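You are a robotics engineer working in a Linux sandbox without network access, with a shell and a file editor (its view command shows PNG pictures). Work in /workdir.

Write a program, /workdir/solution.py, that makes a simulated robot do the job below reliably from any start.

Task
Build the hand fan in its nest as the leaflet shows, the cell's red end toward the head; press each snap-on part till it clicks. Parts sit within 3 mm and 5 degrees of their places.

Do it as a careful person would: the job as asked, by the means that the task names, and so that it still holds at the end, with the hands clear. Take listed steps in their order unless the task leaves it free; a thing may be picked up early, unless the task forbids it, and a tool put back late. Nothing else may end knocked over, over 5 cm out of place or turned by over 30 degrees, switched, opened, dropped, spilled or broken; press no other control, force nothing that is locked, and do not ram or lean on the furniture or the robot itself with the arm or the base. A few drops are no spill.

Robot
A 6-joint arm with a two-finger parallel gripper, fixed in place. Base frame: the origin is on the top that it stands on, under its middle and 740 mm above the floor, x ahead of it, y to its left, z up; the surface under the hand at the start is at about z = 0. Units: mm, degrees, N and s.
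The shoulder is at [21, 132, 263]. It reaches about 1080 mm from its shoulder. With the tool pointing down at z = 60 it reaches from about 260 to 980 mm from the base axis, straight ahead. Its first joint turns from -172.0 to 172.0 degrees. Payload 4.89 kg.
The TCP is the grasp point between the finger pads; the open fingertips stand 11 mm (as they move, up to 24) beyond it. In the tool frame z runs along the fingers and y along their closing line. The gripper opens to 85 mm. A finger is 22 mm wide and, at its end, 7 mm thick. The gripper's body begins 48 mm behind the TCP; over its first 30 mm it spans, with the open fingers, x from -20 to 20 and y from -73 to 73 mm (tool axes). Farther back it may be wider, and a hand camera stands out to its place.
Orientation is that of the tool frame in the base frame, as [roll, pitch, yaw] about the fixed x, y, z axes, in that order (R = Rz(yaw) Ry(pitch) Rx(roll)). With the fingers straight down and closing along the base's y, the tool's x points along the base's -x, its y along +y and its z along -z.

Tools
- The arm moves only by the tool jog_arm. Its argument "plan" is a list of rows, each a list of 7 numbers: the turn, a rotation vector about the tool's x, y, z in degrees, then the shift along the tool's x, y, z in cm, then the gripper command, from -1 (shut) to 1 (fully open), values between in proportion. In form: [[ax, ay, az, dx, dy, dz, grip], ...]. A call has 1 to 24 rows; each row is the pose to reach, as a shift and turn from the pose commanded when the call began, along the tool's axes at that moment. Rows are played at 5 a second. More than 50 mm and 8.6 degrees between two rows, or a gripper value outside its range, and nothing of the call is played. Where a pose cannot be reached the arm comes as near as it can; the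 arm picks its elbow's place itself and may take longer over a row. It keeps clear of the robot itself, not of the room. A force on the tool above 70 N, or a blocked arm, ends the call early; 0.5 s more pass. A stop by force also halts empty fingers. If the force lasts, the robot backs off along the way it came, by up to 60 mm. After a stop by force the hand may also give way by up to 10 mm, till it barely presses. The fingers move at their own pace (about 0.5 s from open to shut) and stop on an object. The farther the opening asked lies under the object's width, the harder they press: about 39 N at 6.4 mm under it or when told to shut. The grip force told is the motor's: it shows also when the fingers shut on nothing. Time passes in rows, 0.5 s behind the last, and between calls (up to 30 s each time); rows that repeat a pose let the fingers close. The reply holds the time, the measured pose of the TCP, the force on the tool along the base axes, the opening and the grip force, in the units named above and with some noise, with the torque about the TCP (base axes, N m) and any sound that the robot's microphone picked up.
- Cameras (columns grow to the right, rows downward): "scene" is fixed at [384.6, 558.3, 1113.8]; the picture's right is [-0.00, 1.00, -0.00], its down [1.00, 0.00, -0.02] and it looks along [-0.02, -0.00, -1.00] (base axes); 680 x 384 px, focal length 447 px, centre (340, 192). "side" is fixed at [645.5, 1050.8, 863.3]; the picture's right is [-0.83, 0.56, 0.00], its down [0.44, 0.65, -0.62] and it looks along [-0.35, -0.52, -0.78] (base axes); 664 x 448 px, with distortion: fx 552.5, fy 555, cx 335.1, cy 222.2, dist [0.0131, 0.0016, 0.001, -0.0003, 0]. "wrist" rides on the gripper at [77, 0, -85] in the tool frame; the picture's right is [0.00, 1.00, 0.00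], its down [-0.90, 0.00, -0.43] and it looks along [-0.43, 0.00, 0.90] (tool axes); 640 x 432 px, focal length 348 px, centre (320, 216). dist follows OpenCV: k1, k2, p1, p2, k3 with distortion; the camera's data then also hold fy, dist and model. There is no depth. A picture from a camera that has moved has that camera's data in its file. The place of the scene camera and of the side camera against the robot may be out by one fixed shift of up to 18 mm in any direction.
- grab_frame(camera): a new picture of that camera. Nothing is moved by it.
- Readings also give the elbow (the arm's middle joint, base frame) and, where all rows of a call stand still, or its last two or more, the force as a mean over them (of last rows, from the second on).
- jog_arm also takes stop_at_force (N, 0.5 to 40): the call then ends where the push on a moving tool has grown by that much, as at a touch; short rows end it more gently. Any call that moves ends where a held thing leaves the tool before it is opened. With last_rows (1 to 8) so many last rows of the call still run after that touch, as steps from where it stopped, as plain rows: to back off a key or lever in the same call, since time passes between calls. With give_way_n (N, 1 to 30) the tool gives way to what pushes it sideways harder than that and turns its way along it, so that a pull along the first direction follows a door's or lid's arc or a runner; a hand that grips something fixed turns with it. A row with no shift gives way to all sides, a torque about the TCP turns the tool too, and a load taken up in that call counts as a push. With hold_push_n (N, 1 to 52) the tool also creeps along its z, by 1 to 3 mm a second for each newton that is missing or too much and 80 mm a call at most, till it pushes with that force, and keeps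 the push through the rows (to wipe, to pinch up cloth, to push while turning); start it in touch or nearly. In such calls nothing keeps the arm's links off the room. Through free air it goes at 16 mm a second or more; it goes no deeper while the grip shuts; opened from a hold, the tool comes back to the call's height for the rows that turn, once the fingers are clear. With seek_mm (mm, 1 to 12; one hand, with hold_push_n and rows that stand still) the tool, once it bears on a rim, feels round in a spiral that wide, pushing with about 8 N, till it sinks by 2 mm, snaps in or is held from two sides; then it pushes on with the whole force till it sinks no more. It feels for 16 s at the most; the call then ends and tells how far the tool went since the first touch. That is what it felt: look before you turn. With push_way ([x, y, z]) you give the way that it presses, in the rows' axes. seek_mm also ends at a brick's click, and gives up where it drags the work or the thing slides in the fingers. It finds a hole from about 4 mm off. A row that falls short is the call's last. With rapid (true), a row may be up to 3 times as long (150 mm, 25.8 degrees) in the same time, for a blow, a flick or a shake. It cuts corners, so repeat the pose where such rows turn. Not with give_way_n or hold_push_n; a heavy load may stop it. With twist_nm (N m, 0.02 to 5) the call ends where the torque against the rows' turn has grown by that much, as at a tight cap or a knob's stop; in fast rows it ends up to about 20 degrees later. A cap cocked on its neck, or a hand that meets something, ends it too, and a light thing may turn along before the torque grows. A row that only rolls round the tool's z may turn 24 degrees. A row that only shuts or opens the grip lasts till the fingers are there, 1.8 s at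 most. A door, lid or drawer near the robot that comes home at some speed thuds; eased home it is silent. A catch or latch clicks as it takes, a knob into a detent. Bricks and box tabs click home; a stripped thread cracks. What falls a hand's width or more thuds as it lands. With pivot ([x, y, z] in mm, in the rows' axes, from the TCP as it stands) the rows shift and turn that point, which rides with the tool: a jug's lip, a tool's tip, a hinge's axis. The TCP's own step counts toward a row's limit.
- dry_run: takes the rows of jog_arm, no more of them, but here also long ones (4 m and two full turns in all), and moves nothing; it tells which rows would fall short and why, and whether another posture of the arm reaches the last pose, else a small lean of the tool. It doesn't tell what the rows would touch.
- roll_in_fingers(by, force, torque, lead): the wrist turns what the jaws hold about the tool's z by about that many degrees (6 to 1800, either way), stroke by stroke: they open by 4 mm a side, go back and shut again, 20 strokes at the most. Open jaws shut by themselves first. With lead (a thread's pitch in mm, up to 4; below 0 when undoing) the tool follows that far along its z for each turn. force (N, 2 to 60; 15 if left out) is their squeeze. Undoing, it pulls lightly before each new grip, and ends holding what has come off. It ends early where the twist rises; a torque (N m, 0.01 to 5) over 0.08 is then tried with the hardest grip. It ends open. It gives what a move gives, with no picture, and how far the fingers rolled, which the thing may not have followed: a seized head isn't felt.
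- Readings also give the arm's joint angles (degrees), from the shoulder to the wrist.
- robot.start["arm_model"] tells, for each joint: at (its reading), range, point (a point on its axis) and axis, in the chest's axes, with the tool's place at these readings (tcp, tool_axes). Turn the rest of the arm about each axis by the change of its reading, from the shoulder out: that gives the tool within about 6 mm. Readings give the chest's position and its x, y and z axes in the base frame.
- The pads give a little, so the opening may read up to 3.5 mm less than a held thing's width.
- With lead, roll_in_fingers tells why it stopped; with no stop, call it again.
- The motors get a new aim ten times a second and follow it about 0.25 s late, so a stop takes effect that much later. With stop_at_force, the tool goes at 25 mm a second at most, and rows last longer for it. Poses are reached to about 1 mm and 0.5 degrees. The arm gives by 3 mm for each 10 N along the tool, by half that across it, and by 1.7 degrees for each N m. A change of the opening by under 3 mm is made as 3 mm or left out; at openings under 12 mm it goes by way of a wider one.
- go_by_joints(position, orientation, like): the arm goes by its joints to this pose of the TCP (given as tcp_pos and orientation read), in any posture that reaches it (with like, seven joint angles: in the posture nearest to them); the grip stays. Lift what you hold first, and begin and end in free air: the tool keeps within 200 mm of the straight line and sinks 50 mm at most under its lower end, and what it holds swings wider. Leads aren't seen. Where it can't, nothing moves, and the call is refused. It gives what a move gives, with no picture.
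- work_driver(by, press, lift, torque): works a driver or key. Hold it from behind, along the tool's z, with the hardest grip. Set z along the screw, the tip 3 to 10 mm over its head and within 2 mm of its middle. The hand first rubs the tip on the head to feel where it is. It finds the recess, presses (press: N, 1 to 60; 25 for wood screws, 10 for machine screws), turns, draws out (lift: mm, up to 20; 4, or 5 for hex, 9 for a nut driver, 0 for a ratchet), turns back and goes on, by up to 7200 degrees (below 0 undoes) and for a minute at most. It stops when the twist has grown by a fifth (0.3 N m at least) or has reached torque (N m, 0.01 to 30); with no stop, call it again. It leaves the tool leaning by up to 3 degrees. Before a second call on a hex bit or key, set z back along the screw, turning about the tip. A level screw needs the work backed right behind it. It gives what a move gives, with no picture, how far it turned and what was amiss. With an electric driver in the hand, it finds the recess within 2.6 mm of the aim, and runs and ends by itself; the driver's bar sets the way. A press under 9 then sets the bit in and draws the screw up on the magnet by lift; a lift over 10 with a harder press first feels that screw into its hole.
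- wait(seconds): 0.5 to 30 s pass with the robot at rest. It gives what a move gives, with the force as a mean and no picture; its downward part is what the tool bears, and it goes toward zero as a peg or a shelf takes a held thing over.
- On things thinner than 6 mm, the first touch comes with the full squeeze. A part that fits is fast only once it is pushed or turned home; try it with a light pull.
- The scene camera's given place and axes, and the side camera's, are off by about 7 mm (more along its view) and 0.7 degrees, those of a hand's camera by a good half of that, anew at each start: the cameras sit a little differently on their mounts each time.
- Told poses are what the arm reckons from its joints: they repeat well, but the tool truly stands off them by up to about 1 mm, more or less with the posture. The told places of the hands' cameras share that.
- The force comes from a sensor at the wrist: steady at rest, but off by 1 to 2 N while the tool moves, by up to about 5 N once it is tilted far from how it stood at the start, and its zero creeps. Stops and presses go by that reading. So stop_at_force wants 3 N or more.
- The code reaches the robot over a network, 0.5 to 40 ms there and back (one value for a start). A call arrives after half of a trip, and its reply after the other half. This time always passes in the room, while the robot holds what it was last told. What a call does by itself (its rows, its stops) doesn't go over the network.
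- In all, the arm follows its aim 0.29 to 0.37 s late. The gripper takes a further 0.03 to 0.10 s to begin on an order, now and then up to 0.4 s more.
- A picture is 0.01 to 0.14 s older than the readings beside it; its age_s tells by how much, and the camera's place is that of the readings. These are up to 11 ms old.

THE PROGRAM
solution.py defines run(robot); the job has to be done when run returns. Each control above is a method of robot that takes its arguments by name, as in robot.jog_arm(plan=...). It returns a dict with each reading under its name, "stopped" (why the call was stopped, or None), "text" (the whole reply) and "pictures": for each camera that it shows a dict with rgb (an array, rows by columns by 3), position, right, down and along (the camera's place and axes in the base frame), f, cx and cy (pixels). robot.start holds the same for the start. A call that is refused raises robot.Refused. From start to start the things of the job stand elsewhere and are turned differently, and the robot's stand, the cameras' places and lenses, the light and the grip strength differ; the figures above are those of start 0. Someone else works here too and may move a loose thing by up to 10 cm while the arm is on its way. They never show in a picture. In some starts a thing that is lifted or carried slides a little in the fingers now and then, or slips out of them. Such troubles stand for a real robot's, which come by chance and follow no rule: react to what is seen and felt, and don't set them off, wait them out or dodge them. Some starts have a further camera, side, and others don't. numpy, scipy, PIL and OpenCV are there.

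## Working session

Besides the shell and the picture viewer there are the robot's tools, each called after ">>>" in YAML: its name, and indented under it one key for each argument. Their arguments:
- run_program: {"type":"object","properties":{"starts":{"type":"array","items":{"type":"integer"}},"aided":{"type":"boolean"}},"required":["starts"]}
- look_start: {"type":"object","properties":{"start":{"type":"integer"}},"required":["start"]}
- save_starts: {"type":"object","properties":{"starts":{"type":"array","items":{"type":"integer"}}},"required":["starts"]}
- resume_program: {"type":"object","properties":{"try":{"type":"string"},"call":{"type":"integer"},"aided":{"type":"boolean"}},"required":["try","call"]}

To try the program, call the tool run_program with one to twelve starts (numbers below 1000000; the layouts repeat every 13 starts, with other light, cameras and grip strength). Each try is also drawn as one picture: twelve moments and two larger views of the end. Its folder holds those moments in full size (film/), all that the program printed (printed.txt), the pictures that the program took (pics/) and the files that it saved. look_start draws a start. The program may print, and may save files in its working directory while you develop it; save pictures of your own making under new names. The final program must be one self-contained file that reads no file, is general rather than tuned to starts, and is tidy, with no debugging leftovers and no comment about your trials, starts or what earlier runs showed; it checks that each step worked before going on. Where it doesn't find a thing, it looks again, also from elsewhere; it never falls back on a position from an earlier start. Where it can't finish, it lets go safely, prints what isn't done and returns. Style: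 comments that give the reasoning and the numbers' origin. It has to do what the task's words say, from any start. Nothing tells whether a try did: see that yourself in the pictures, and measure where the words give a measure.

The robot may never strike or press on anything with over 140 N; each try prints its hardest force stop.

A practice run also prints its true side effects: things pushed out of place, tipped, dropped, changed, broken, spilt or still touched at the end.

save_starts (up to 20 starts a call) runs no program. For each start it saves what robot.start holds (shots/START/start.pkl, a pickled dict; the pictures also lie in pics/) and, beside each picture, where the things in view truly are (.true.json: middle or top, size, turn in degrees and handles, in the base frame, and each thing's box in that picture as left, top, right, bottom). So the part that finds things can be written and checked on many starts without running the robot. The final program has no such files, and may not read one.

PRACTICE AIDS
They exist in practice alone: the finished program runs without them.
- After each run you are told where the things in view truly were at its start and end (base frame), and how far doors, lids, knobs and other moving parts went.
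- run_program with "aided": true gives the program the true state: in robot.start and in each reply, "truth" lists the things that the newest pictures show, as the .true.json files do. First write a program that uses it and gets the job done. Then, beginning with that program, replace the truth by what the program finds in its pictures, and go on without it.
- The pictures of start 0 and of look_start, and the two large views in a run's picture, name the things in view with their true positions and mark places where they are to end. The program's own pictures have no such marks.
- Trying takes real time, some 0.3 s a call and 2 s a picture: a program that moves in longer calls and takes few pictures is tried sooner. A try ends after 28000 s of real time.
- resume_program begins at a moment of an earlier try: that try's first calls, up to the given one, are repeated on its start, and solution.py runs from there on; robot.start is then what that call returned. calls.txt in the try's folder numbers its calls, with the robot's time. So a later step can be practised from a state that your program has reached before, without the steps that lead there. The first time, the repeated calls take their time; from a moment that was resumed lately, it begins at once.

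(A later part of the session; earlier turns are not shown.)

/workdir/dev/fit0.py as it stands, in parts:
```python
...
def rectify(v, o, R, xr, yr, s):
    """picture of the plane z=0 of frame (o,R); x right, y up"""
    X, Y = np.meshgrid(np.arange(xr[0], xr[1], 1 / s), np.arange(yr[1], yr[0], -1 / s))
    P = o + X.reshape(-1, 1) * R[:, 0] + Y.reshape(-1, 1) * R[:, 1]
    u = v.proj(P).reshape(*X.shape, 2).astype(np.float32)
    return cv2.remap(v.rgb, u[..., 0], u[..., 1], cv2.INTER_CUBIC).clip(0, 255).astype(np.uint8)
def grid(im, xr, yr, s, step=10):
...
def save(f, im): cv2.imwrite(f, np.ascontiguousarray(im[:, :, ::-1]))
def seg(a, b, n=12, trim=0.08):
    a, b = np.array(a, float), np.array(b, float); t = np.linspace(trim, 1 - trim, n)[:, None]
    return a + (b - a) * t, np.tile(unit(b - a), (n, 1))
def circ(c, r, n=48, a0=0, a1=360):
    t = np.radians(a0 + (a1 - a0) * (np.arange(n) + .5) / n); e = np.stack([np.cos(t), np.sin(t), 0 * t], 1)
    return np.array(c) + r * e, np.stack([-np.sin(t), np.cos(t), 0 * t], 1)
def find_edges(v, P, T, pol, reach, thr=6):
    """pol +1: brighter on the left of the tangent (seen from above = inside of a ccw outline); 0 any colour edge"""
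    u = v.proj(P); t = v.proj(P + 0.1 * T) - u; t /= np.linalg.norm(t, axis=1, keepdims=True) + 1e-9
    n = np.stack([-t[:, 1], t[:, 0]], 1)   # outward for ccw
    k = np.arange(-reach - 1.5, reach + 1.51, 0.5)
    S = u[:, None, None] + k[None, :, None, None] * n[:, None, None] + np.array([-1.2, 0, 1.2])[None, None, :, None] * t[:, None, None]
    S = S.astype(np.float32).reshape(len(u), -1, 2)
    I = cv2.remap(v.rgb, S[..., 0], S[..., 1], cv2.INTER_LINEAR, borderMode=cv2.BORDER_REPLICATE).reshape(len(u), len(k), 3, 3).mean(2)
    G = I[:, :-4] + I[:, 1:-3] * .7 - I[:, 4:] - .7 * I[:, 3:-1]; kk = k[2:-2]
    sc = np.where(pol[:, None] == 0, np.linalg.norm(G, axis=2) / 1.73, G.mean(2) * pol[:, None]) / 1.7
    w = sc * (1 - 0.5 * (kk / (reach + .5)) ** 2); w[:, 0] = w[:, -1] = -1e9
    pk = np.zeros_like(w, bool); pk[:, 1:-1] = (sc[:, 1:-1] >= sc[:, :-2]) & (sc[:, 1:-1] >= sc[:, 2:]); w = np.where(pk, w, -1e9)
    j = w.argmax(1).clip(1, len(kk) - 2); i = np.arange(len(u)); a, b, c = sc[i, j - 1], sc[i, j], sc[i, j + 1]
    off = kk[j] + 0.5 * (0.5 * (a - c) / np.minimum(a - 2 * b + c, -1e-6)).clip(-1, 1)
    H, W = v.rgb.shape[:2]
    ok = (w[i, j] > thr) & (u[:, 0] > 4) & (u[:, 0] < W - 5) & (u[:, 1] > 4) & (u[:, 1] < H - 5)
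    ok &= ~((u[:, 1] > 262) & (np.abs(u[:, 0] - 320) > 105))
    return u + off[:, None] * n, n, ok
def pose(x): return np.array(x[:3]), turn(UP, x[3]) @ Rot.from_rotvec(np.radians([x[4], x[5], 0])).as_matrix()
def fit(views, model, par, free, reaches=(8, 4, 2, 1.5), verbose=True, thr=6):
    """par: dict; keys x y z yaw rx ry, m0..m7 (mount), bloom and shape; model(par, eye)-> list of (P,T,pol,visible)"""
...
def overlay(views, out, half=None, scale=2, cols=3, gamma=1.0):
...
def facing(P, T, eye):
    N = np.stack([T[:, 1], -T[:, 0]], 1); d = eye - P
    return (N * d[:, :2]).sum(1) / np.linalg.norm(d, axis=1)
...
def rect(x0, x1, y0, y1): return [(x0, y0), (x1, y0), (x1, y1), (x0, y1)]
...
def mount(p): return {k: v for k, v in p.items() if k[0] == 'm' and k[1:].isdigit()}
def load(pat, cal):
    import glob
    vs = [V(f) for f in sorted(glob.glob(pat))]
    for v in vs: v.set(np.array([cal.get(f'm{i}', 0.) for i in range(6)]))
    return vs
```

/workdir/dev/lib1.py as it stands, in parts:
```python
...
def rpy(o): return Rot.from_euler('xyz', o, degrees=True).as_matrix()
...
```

View /workdir/dev/m1.png

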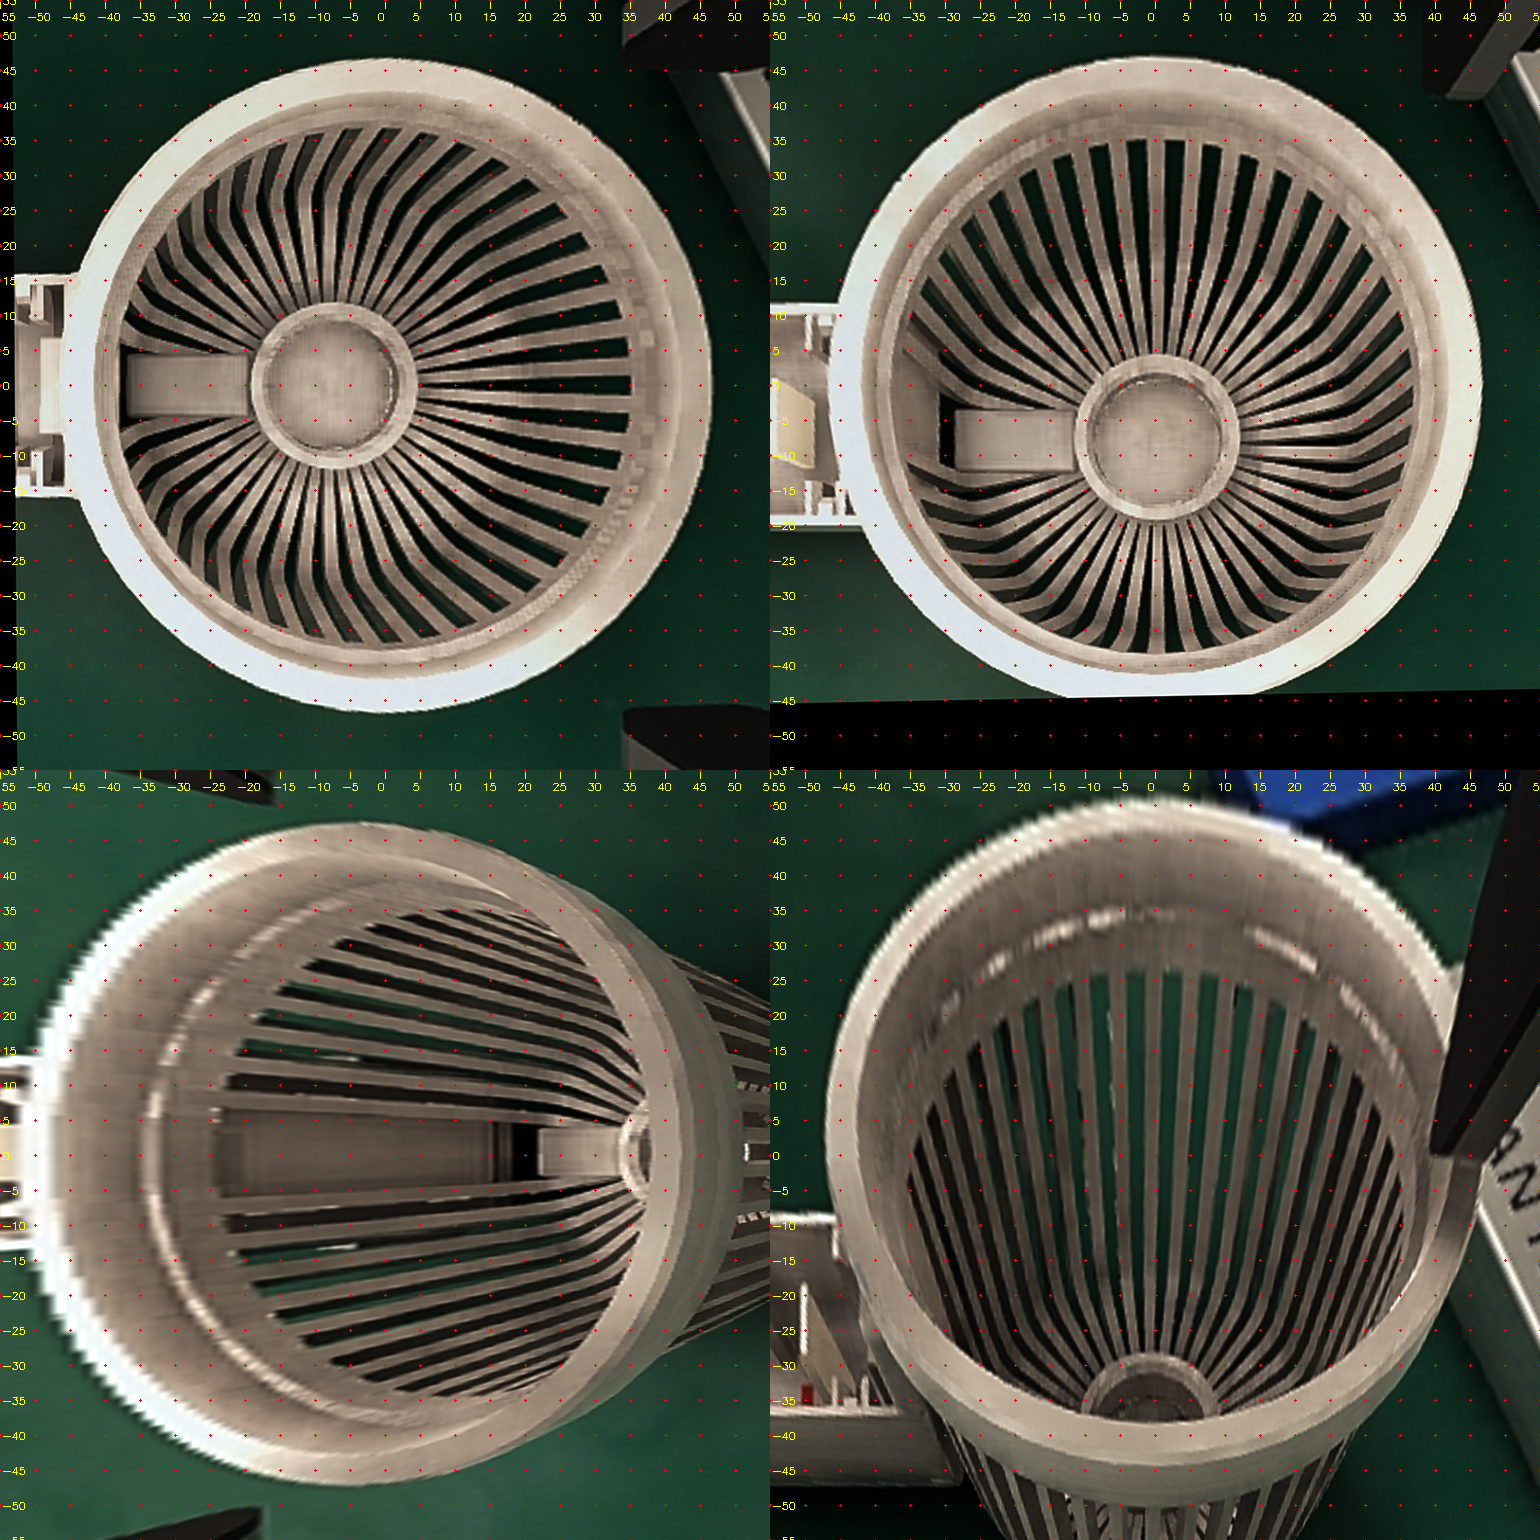

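```bash
cd /workdir/dev && cat > models0.py <<'EOF'
from fit0 import *
def shell_model(p,eye):
    E=[]
    P,T=circ([0,0,42],p['ro'],72); E.append((P,T,1,(P[:,0]>-38)))
    P,T=circ([0,0,42],p['ri'],72); E.append((P,T,-1,True))
    for a,b in (([p['xt'],-p['w']],[-60,-p['w']]),([-60,p['w']],[p['xt'],p['w']]),([p['xt'],p['w']],[p['xt'],7]),([p['xt'],-7],[p['xt'],-p['w']])):
        P,T=seg([*a,p['zh']],[*b,p['zh']],16,0.05); E.append((P,T,1,eye[0]<10))
    if 'zc' in p:
        top=np.linalg.norm(eye[:2])<0.5*eye[2]
        P,T=circ([0,0,p['zc']],p['rc'],36); E.append((P,T,1,top))
        P,T=circ([0,0,p['zc']],p['rci'],36); E.append((P,T,-1,top))
    return E
def cyl_model(p,eye):
    """round part: top face r1 at z1; body r0 from z0 to z2"""
    E=[]
    P,T=circ([0,0,p['z1']],p['r1'],40); f=facing(P,T,eye); E.append((P,T,1,(f>0)|(p.get('all',1)>0)))
    if 'r0' in p:
        P,T=circ([0,0,p['z0']],p['r0'],40); E.append((P,T,0,facing(P,T,eye)>0.1))
    return E
EOF
python3 - <<'EOF'
from models0 import *
cal=pickle.load(open('cal12.pkl','rb')); p=pickle.load(open('shell12.pkl','rb'))
vs=load('../runs/005_start12/shell*.pkl',cal); N={v.name:v for v in vs}
p.update(ri=40.8)
p=fit(vs,shell_model,p,'x y z yaw rx ry xt zh w ro ri'.split(),reaches=(3,2,1.5))
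p.update(zc=7,rc=15.2,rci=12.6)
p=fit(vs,shell_model,p,'zc rc rci'.split(),reaches=(3,2,1.5))
p=fit(vs,shell_model,p,'x y z yaw rx ry xt zh w ro ri zc rc rci'.split(),reaches=(1.5,))
pickle.dump(p,open('shell12.pkl','wb'))
overlay([N[k] for k in ('shellt_270_a','shellt_0_a','shellh_270_b','shellh_180_a')],'m1.png',scale=1.3,cols=2)
for v in vs: print(v.name,end=' '); fit([v],shell_model,p,['x','y','z'],reaches=(2,1.5))
print('motor'); vs=load('../runs/005_start12/motor*.pkl',cal)
q=fit(vs,cyl_model,dict(x=405,y=45,z1=15,r1=11.4,**mount(cal)),'x y z1 r1'.split(),reaches=(6,3,1.5))
q=fit(vs,cyl_model,dict(q,r0=12,z0=0),'x y z1 r1 r0 z0'.split(),reaches=(2,1.5))
q=fit(vs,lambda p,e:[(*circ([0,0,p['z1']],p['r1'],24),-1,True)],dict(q,z1=16,r1=3),'x y z1 r1'.split(),reaches=(2,1.5))
print('cap'); vs=load('../runs/005_start12/cap*.pkl',cal)
q=fit(vs,cyl_model,dict(x=497,y=-528,z1=11,r1=15.4,**mount(cal)),'x y z1 r1'.split(),reaches=(6,3,1.5))
q=fit(vs,cyl_model,dict(q,r0=16,z0=0),'x y z1 r1 r0 z0'.split(),reaches=(2,1.5))
overlay(vs,'m2.png',half=70,scale=2.5,cols=4)
EOF
```

```text
x=425.762(0.02) y=-352.856(0.02) z=2.627(0.02) yaw=15.935(0.02) rx=0.116(0.03) ry=-5.054(0.03) xt=-135.419(0.03) zh=25.073(0.06) w=18.194(0.02) ro=45.466(0.02) ri=41.081(0.02) | n 1555 mad 0.366
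zc=8.508(0.12) rc=15.439(0.03) rci=12.139(0.03) | n 1813 mad 0.36
x=425.708(0.02) y=-352.867(0.02) z=2.618(0.01) yaw=15.939(0.02) rx=0.108(0.03) ry=-5.036(0.02) xt=-135.371(0.03) zh=25.038(0.06) w=18.194(0.02) ro=45.454(0.02) ri=41.082(0.02) zc=8.534(0.12) rc=15.434(0.03) rci=12.129(0.04) | n 1824 mad 0.359
shellh_180_a x=426.087(0.03) y=-352.861(0.05) z=3.331(0.08) | n 99 mad 0.172
shellh_180_b x=425.705(0.03) y=-352.487(0.14) z=2.857(0.09) | n 87 mad 0.094
shellh_270_a x=425.491(0.02) y=-352.728(0.03) z=2.825(0.05) | n 146 mad 0.136
shellh_270_b x=425.619(0.06) y=-353.197(0.03) z=2.906(0.06) | n 184 mad 0.201
shellh_90_a x=425.831(0.13) y=-352.903(0.05) z=2.796(0.23) | n 67 mad 0.093
shellh_90_b x=426.168(0.08) y=-352.936(0.04) z=2.911(0.06) | n 61 mad 0.162
shellt_0_a x=425.778(0.02) y=-352.947(0.03) z=2.716(0.05) | n 202 mad 0.225
shellt_0_b x=425.643(0.06) y=-352.800(0.09) z=2.625(0.06) | n 146 mad 0.169
shellt_180_a x=425.505(0.02) y=-352.674(0.02) z=2.825(0.05) | n 197 mad 0.284
shellt_180_b x=425.519(0.05) y=-352.897(0.10) z=2.401(0.05) | n 144 mad 0.208
shellt_270_a x=425.444(0.03) y=-353.050(0.02) z=2.848(0.05) | n 174 mad 0.223
shellt_270_b x=425.693(0.10) y=-352.958(0.04) z=2.695(0.05) | n 104 mad 0.123
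shellt_90_a x=425.793(0.03) y=-352.675(0.03) z=2.812(0.05) | n 168 mad 0.252
shellt_90_b x=425.187(0.08) y=-352.736(0.05) z=2.335(0.06) | n 100 mad 0.18
motor
x=404.464(0.02) y=45.718(0.03) z1=16.109(0.04) r1=12.081(0.02) | n 279 mad 0.331
x=404.464(0.02) y=45.721(0.02) z1=16.112(0.04) r1=12.082(0.02) r0=11.780(0.05) z0=1.523(0.12) | n 372 mad 0.343
x=404.470(0.03) y=45.697(0.03) z1=17.008(0.05) r1=3.183(0.02) | n 171 mad 0.241
cap
x=496.712(0.03) y=-527.030(0.02) z1=10.740(0.03) r1=16.098(0.02) | n 323 mad 0.401
x=496.723(0.02) y=-527.035(0.02) z1=10.741(0.03) r1=16.098(0.02) r0=16.163(0.04) z0=0.963(0.06) | n 404 mad 0.331
```

View /workdir/dev/m1.png

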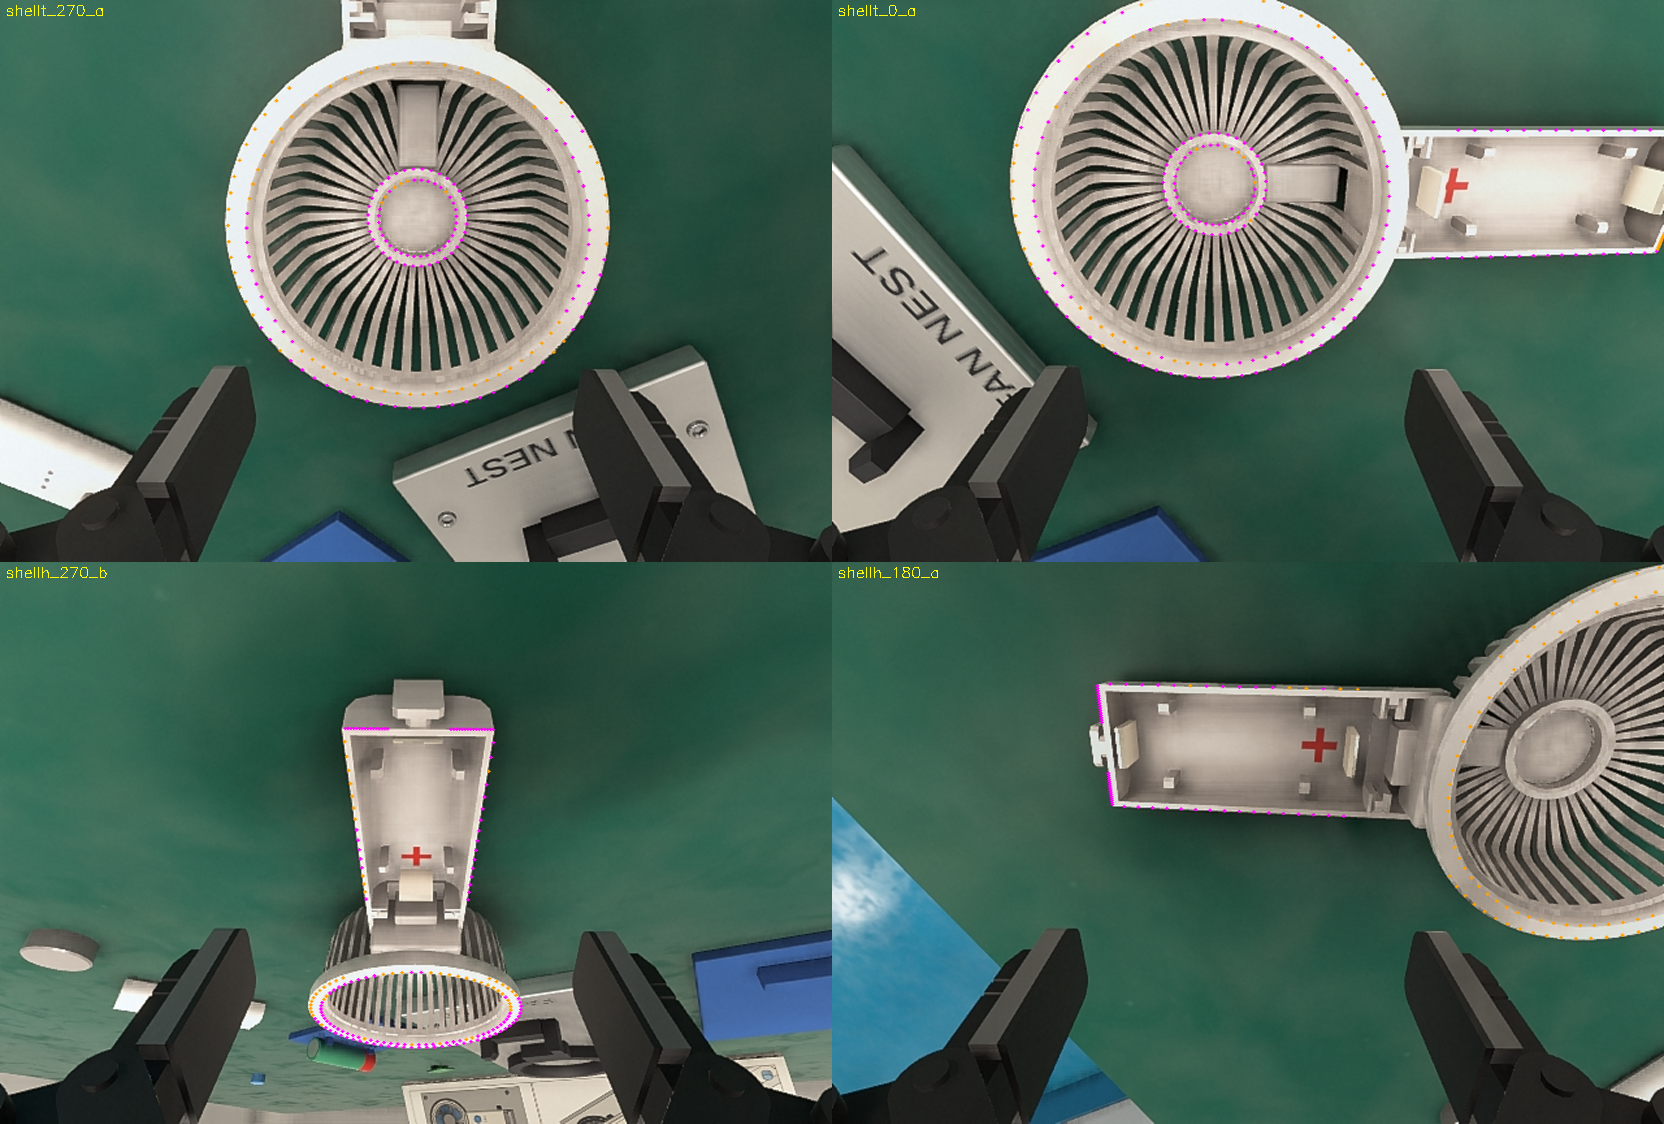

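```bash
cd /workdir
cd dev && python3 - <<'EOF'
from models0 import *
cal=pickle.load(open('cal12.pkl','rb'))
v=load('../runs/006_start12/nest_4.pkl',cal)[0]
a=cv2.resize(v.rgb[265:432,90:240],None,fx=4.5,fy=4.5,interpolation=cv2.INTER_CUBIC)
v2=load('../runs/006_start12/fing_24.pkl',cal)[0]
b=cv2.resize(v2.rgb[225:392,220:420],None,fx=4.5,fy=4.5,interpolation=cv2.INTER_CUBIC)
im=np.hstack([a,b]).clip(0,255); save('m1.png',(255*(im/255)**0.6).astype(np.uint8))
vs=load('../runs/005_start12/holder*.pkl',cal); N={v.name:v for v in vs}
def holder_model(p,eye):
    c=rect(-p['a'],p['a'],-p['b'],p['b']); E=[]
    for a,b in zip(c,c[1:]+c[:1]):
        P,T=seg([*a,p['h']],[*b,p['h']],20,0.04); E.append((P,T,0,facing(P,T,eye)<0))
        P,T=seg([*a,0],[*b,0],20,0.04); E.append((P,T,0,facing(P,T,eye)>0.05))
    return E
p=fit(vs,holder_model,dict(x=638,y=-340,yaw=-32,a=50,b=40,h=6,**mount(cal)),'x y yaw a b h'.split(),reaches=(5,3,1.5))
p=fit(vs,holder_model,p,'x y z yaw a b h'.split(),reaches=(1.5,))
o,R=pose([p.get(k,0) for k in 'x y z yaw rx ry'.split()])
ims=[]
for n in ('holder_180_a','holder_90_a','holder_270_a','holder_90_b'):
    im=rectify(N[n],o+R[:,2]*14,R,(-48,2),(-12,12),18); im=(255*(im/255)**0.8).astype(np.uint8)
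    ims.append(grid(im,(-48,2),(-12,12),18,2))
save('m2.png',np.vstack([np.hstack(ims[:2]),np.hstack(ims[2:])]))
EOF
```

```text
x=638.101(0.02) y=-339.394(0.02) yaw=-32.229(0.03) a=50.179(0.04) b=40.145(0.04) h=5.952(0.07) | n 333 mad 0.157
x=638.099(0.02) y=-339.394(0.02) z=-0.514(0.13) yaw=-32.228(0.03) a=50.187(0.04) b=40.152(0.04) h=6.450(0.17) | n 340 mad 0.148
```

View /workdir/dev/m1.png

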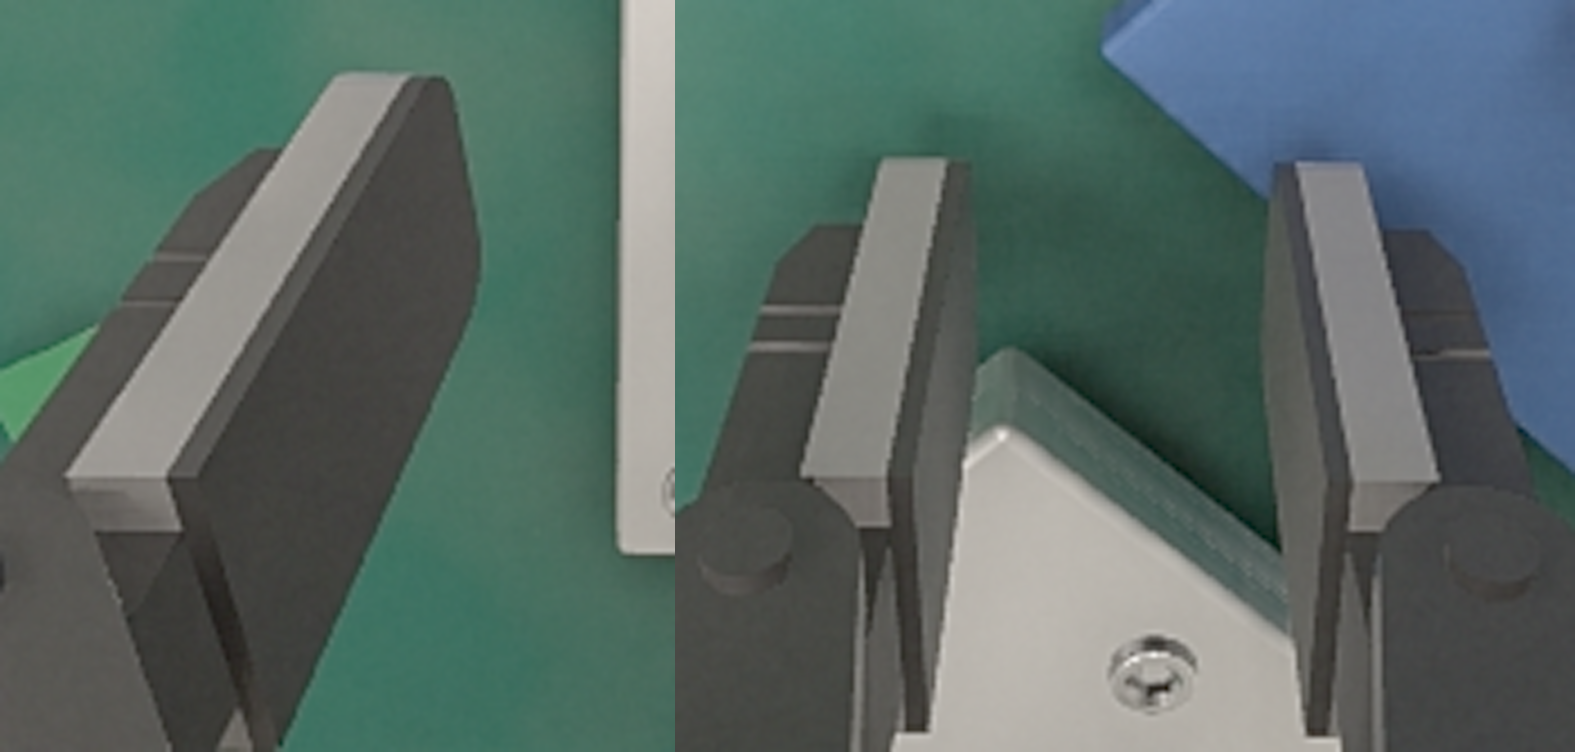

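View /workdir/dev/m2.png

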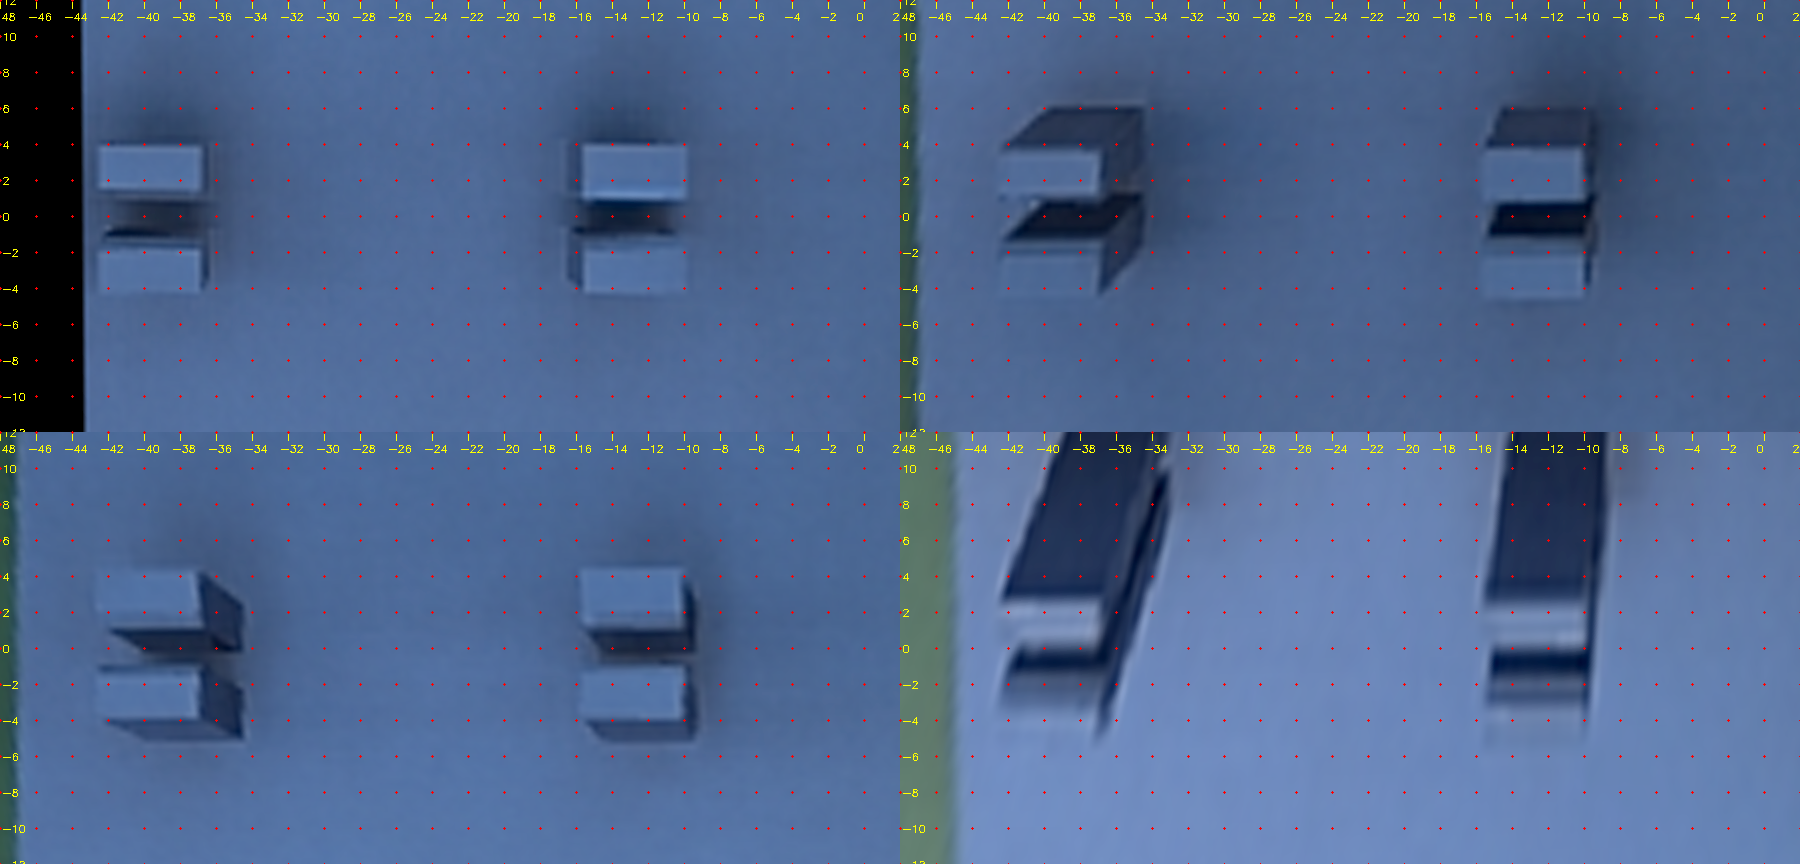

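```bash
cd /workdir/dev && cat >> models0.py <<'EOF'
def finger_model(p,eye):
    E=[]; g=p['g']/2; t=p['tip']
    for s in (1,-1):
        def S(a,b,n,pol):
            a=np.array(a)*[1,s,1]; b=np.array(b)*[1,s,1]
            E.append((*seg(a,b,n,0.02),pol*s,True))
        S([p['fx'],g+p['yi'],t-34],[p['fx'],g+p['yi'],t-3],14,-1)
        S([p['fx'],g+p['yo'],t-34],[p['fx'],g+p['yo'],t-16],8,1)
        S([p['fx'],g+2.5,t-p['L']],[p['fx'],g+6,t-p['L']],4,1)
        S([p['fx'],g+2.5,t],[p['fx'],g+6,t],4,0)
        S([-p['bx'],g+p['yp'],t-32],[-p['bx'],g+p['yp'],t-3],14,-1)
        S([-8,g+p['yp'],t],[8,g+p['yp'],t],8,1)
    return E
EOF
sed -i 's/    ok &= ~((u\[:, 1\] > 262)/    if not getattr(v, "tool", 0): ok \&= ~((u[:, 1] > 262)/' fit0.py
python3 - <<'EOF'
from models0 import *
cal=pickle.load(open('cal12.pkl','rb'))
vs=load('../runs/006_start12/nest_*.pkl',cal)+load('../runs/005_start12/*.pkl',cal)
T=[];A=[]
for v in vs:
    R=rpy(v.r['orientation']); T.append(R.T@(v.p0-v.r['tcp_pos'])); A.append(Rot.from_matrix(R.T@v.R0))
T=np.array(T); Am=Rot.concatenate(A).mean(); print(T.mean(0),T.std(0),Am.as_matrix().round(5),np.degrees((Am.inv()*Rot.concatenate(A)).as_rotvec()).std(0))
CT,CR=T.mean(0),Am.as_matrix()
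def totool(vs):
    for v in vs: v.p0,v.R0,v.tool=CT,CR,1
    return vs
vs=totool(vs[:21])
p=dict(g=85.1,tip=11.2,fx=11,bx=11,yi=1.3,yo=7,yp=0,L=37.5,**mount(cal))
p=fit(vs,finger_model,p,'tip yi yo yp L bx fx'.split(),reaches=(4,2,1.5))
overlay(vs[:2],'m1.png',scale=1.5,cols=2)
for g in (85,60,40,24,12):
    w=totool(load(f'../runs/006_start12/fing_{g}.pkl',cal)); gap=w[0].r['finger_gap']
    tip=11.2+0.96*(np.sqrt(57.15**2-(gap/2-4.9)**2)-43.05)
    print(gap,tip,end=' '); q=fit(w,finger_model,dict(p,g=gap,tip=tip),'g tip y'.split(),reaches=(4,2,1.5))
for v in vs[:8]: fit([v],finger_model,p,'x y z'.split(),reaches=(2,1.5))
EOF
```

```text
[ 7.68120336e+01  4.16207812e-02 -8.51386827e+01] [0.48574982 0.4850904  0.24232247] [[-2.6000e-04 -9.0277e-01 -4.3013e-01]
 [ 1.0000e+00 -2.9000e-04  1.0000e-05]
 [-1.3000e-04 -4.3013e-01  9.0277e-01]] [0.07833733 0.05989202 0.04492783]
tip=109.540(5.15) yi=47.603(2.39) yo=58.027(2.67) yp=44.496(2.31) L=77.922(2.07) bx=106.851(4.92) fx=-58.742(3.63) | n 959 mad 0.276
85.1 11.147534642206642 g=84.962(7.16) tip=10.201(0.27) y=0.278(3.58) | n 9 mad 0.069
59.9 19.18479947437582 g=59.900(8.00) tip=19.074(0.26) y=0.002(8.00) | n 7 mad 0.134
40.0 22.786312619555027 g=40.000(8.00) tip=24.023(0.16) y=0.000(8.00) | n 6 mad 0.02
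24.4 24.286579222851664 g=24.400(8.00) tip=23.070(0.23) y=-0.000(8.00) | n 5 mad 0.0
12.3 24.72287507050366 g=12.394(7.16) tip=23.668(0.18) y=-0.198(3.58) | n 10 mad 0.172
x=0.074(0.07) y=-0.199(0.05) z=-1.500(0.42) | n 60 mad 0.058
x=0.056(0.08) y=-0.185(0.05) z=0.625(0.41) | n 42 mad 0.047
x=0.049(0.07) y=-0.192(0.05) z=0.219(0.56) | n 46 mad 0.047
x=0.081(0.08) y=-0.195(0.05) z=-0.564(0.54) | n 48 mad 0.047
x=0.085(0.08) y=-0.207(0.05) z=0.656(0.48) | n 49 mad 0.065
x=0.072(0.07) y=-0.202(0.05) z=-0.012(0.33) | n 51 mad 0.063
x=0.089(0.08) y=-0.223(0.05) z=-0.769(0.32) | n 43 mad 0.042
x=0.064(0.08) y=-0.164(0.06) z=-0.623(0.47) | n 39 mad 0.042
```

View /workdir/dev/m1.png

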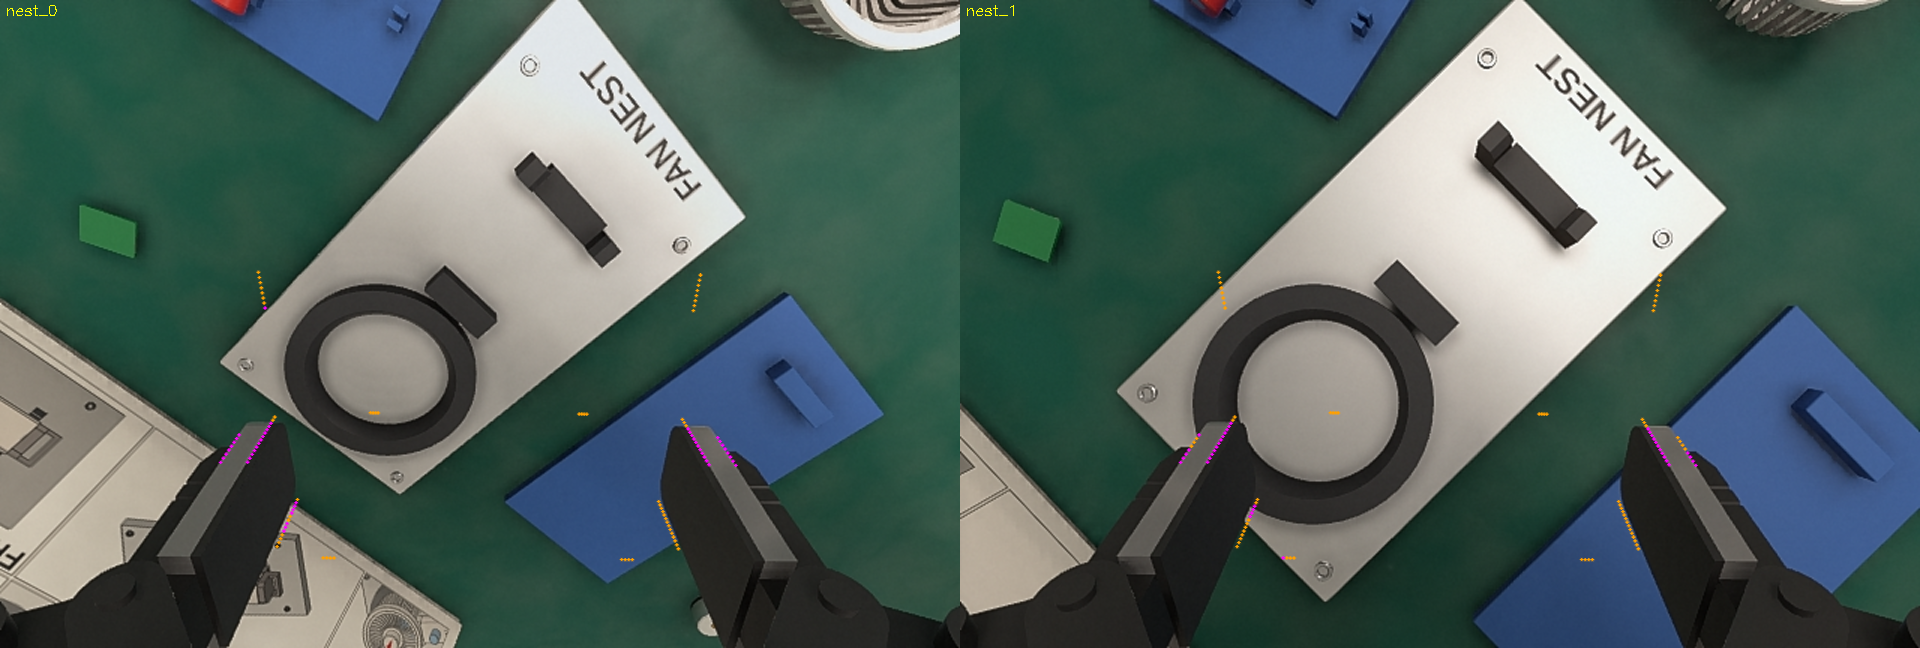

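```bash
cd /workdir; ls; ls dev
```

```text
dev
pics
runs
shots
solution.py
start0
cal12.pkl
e1.py
e2.py
e3.py
e4.py
fit0.py
lib0.py
lib1.py
m1.png
m2.png
m3.png
models0.py
shell12.pkl
t.png
view.py
```

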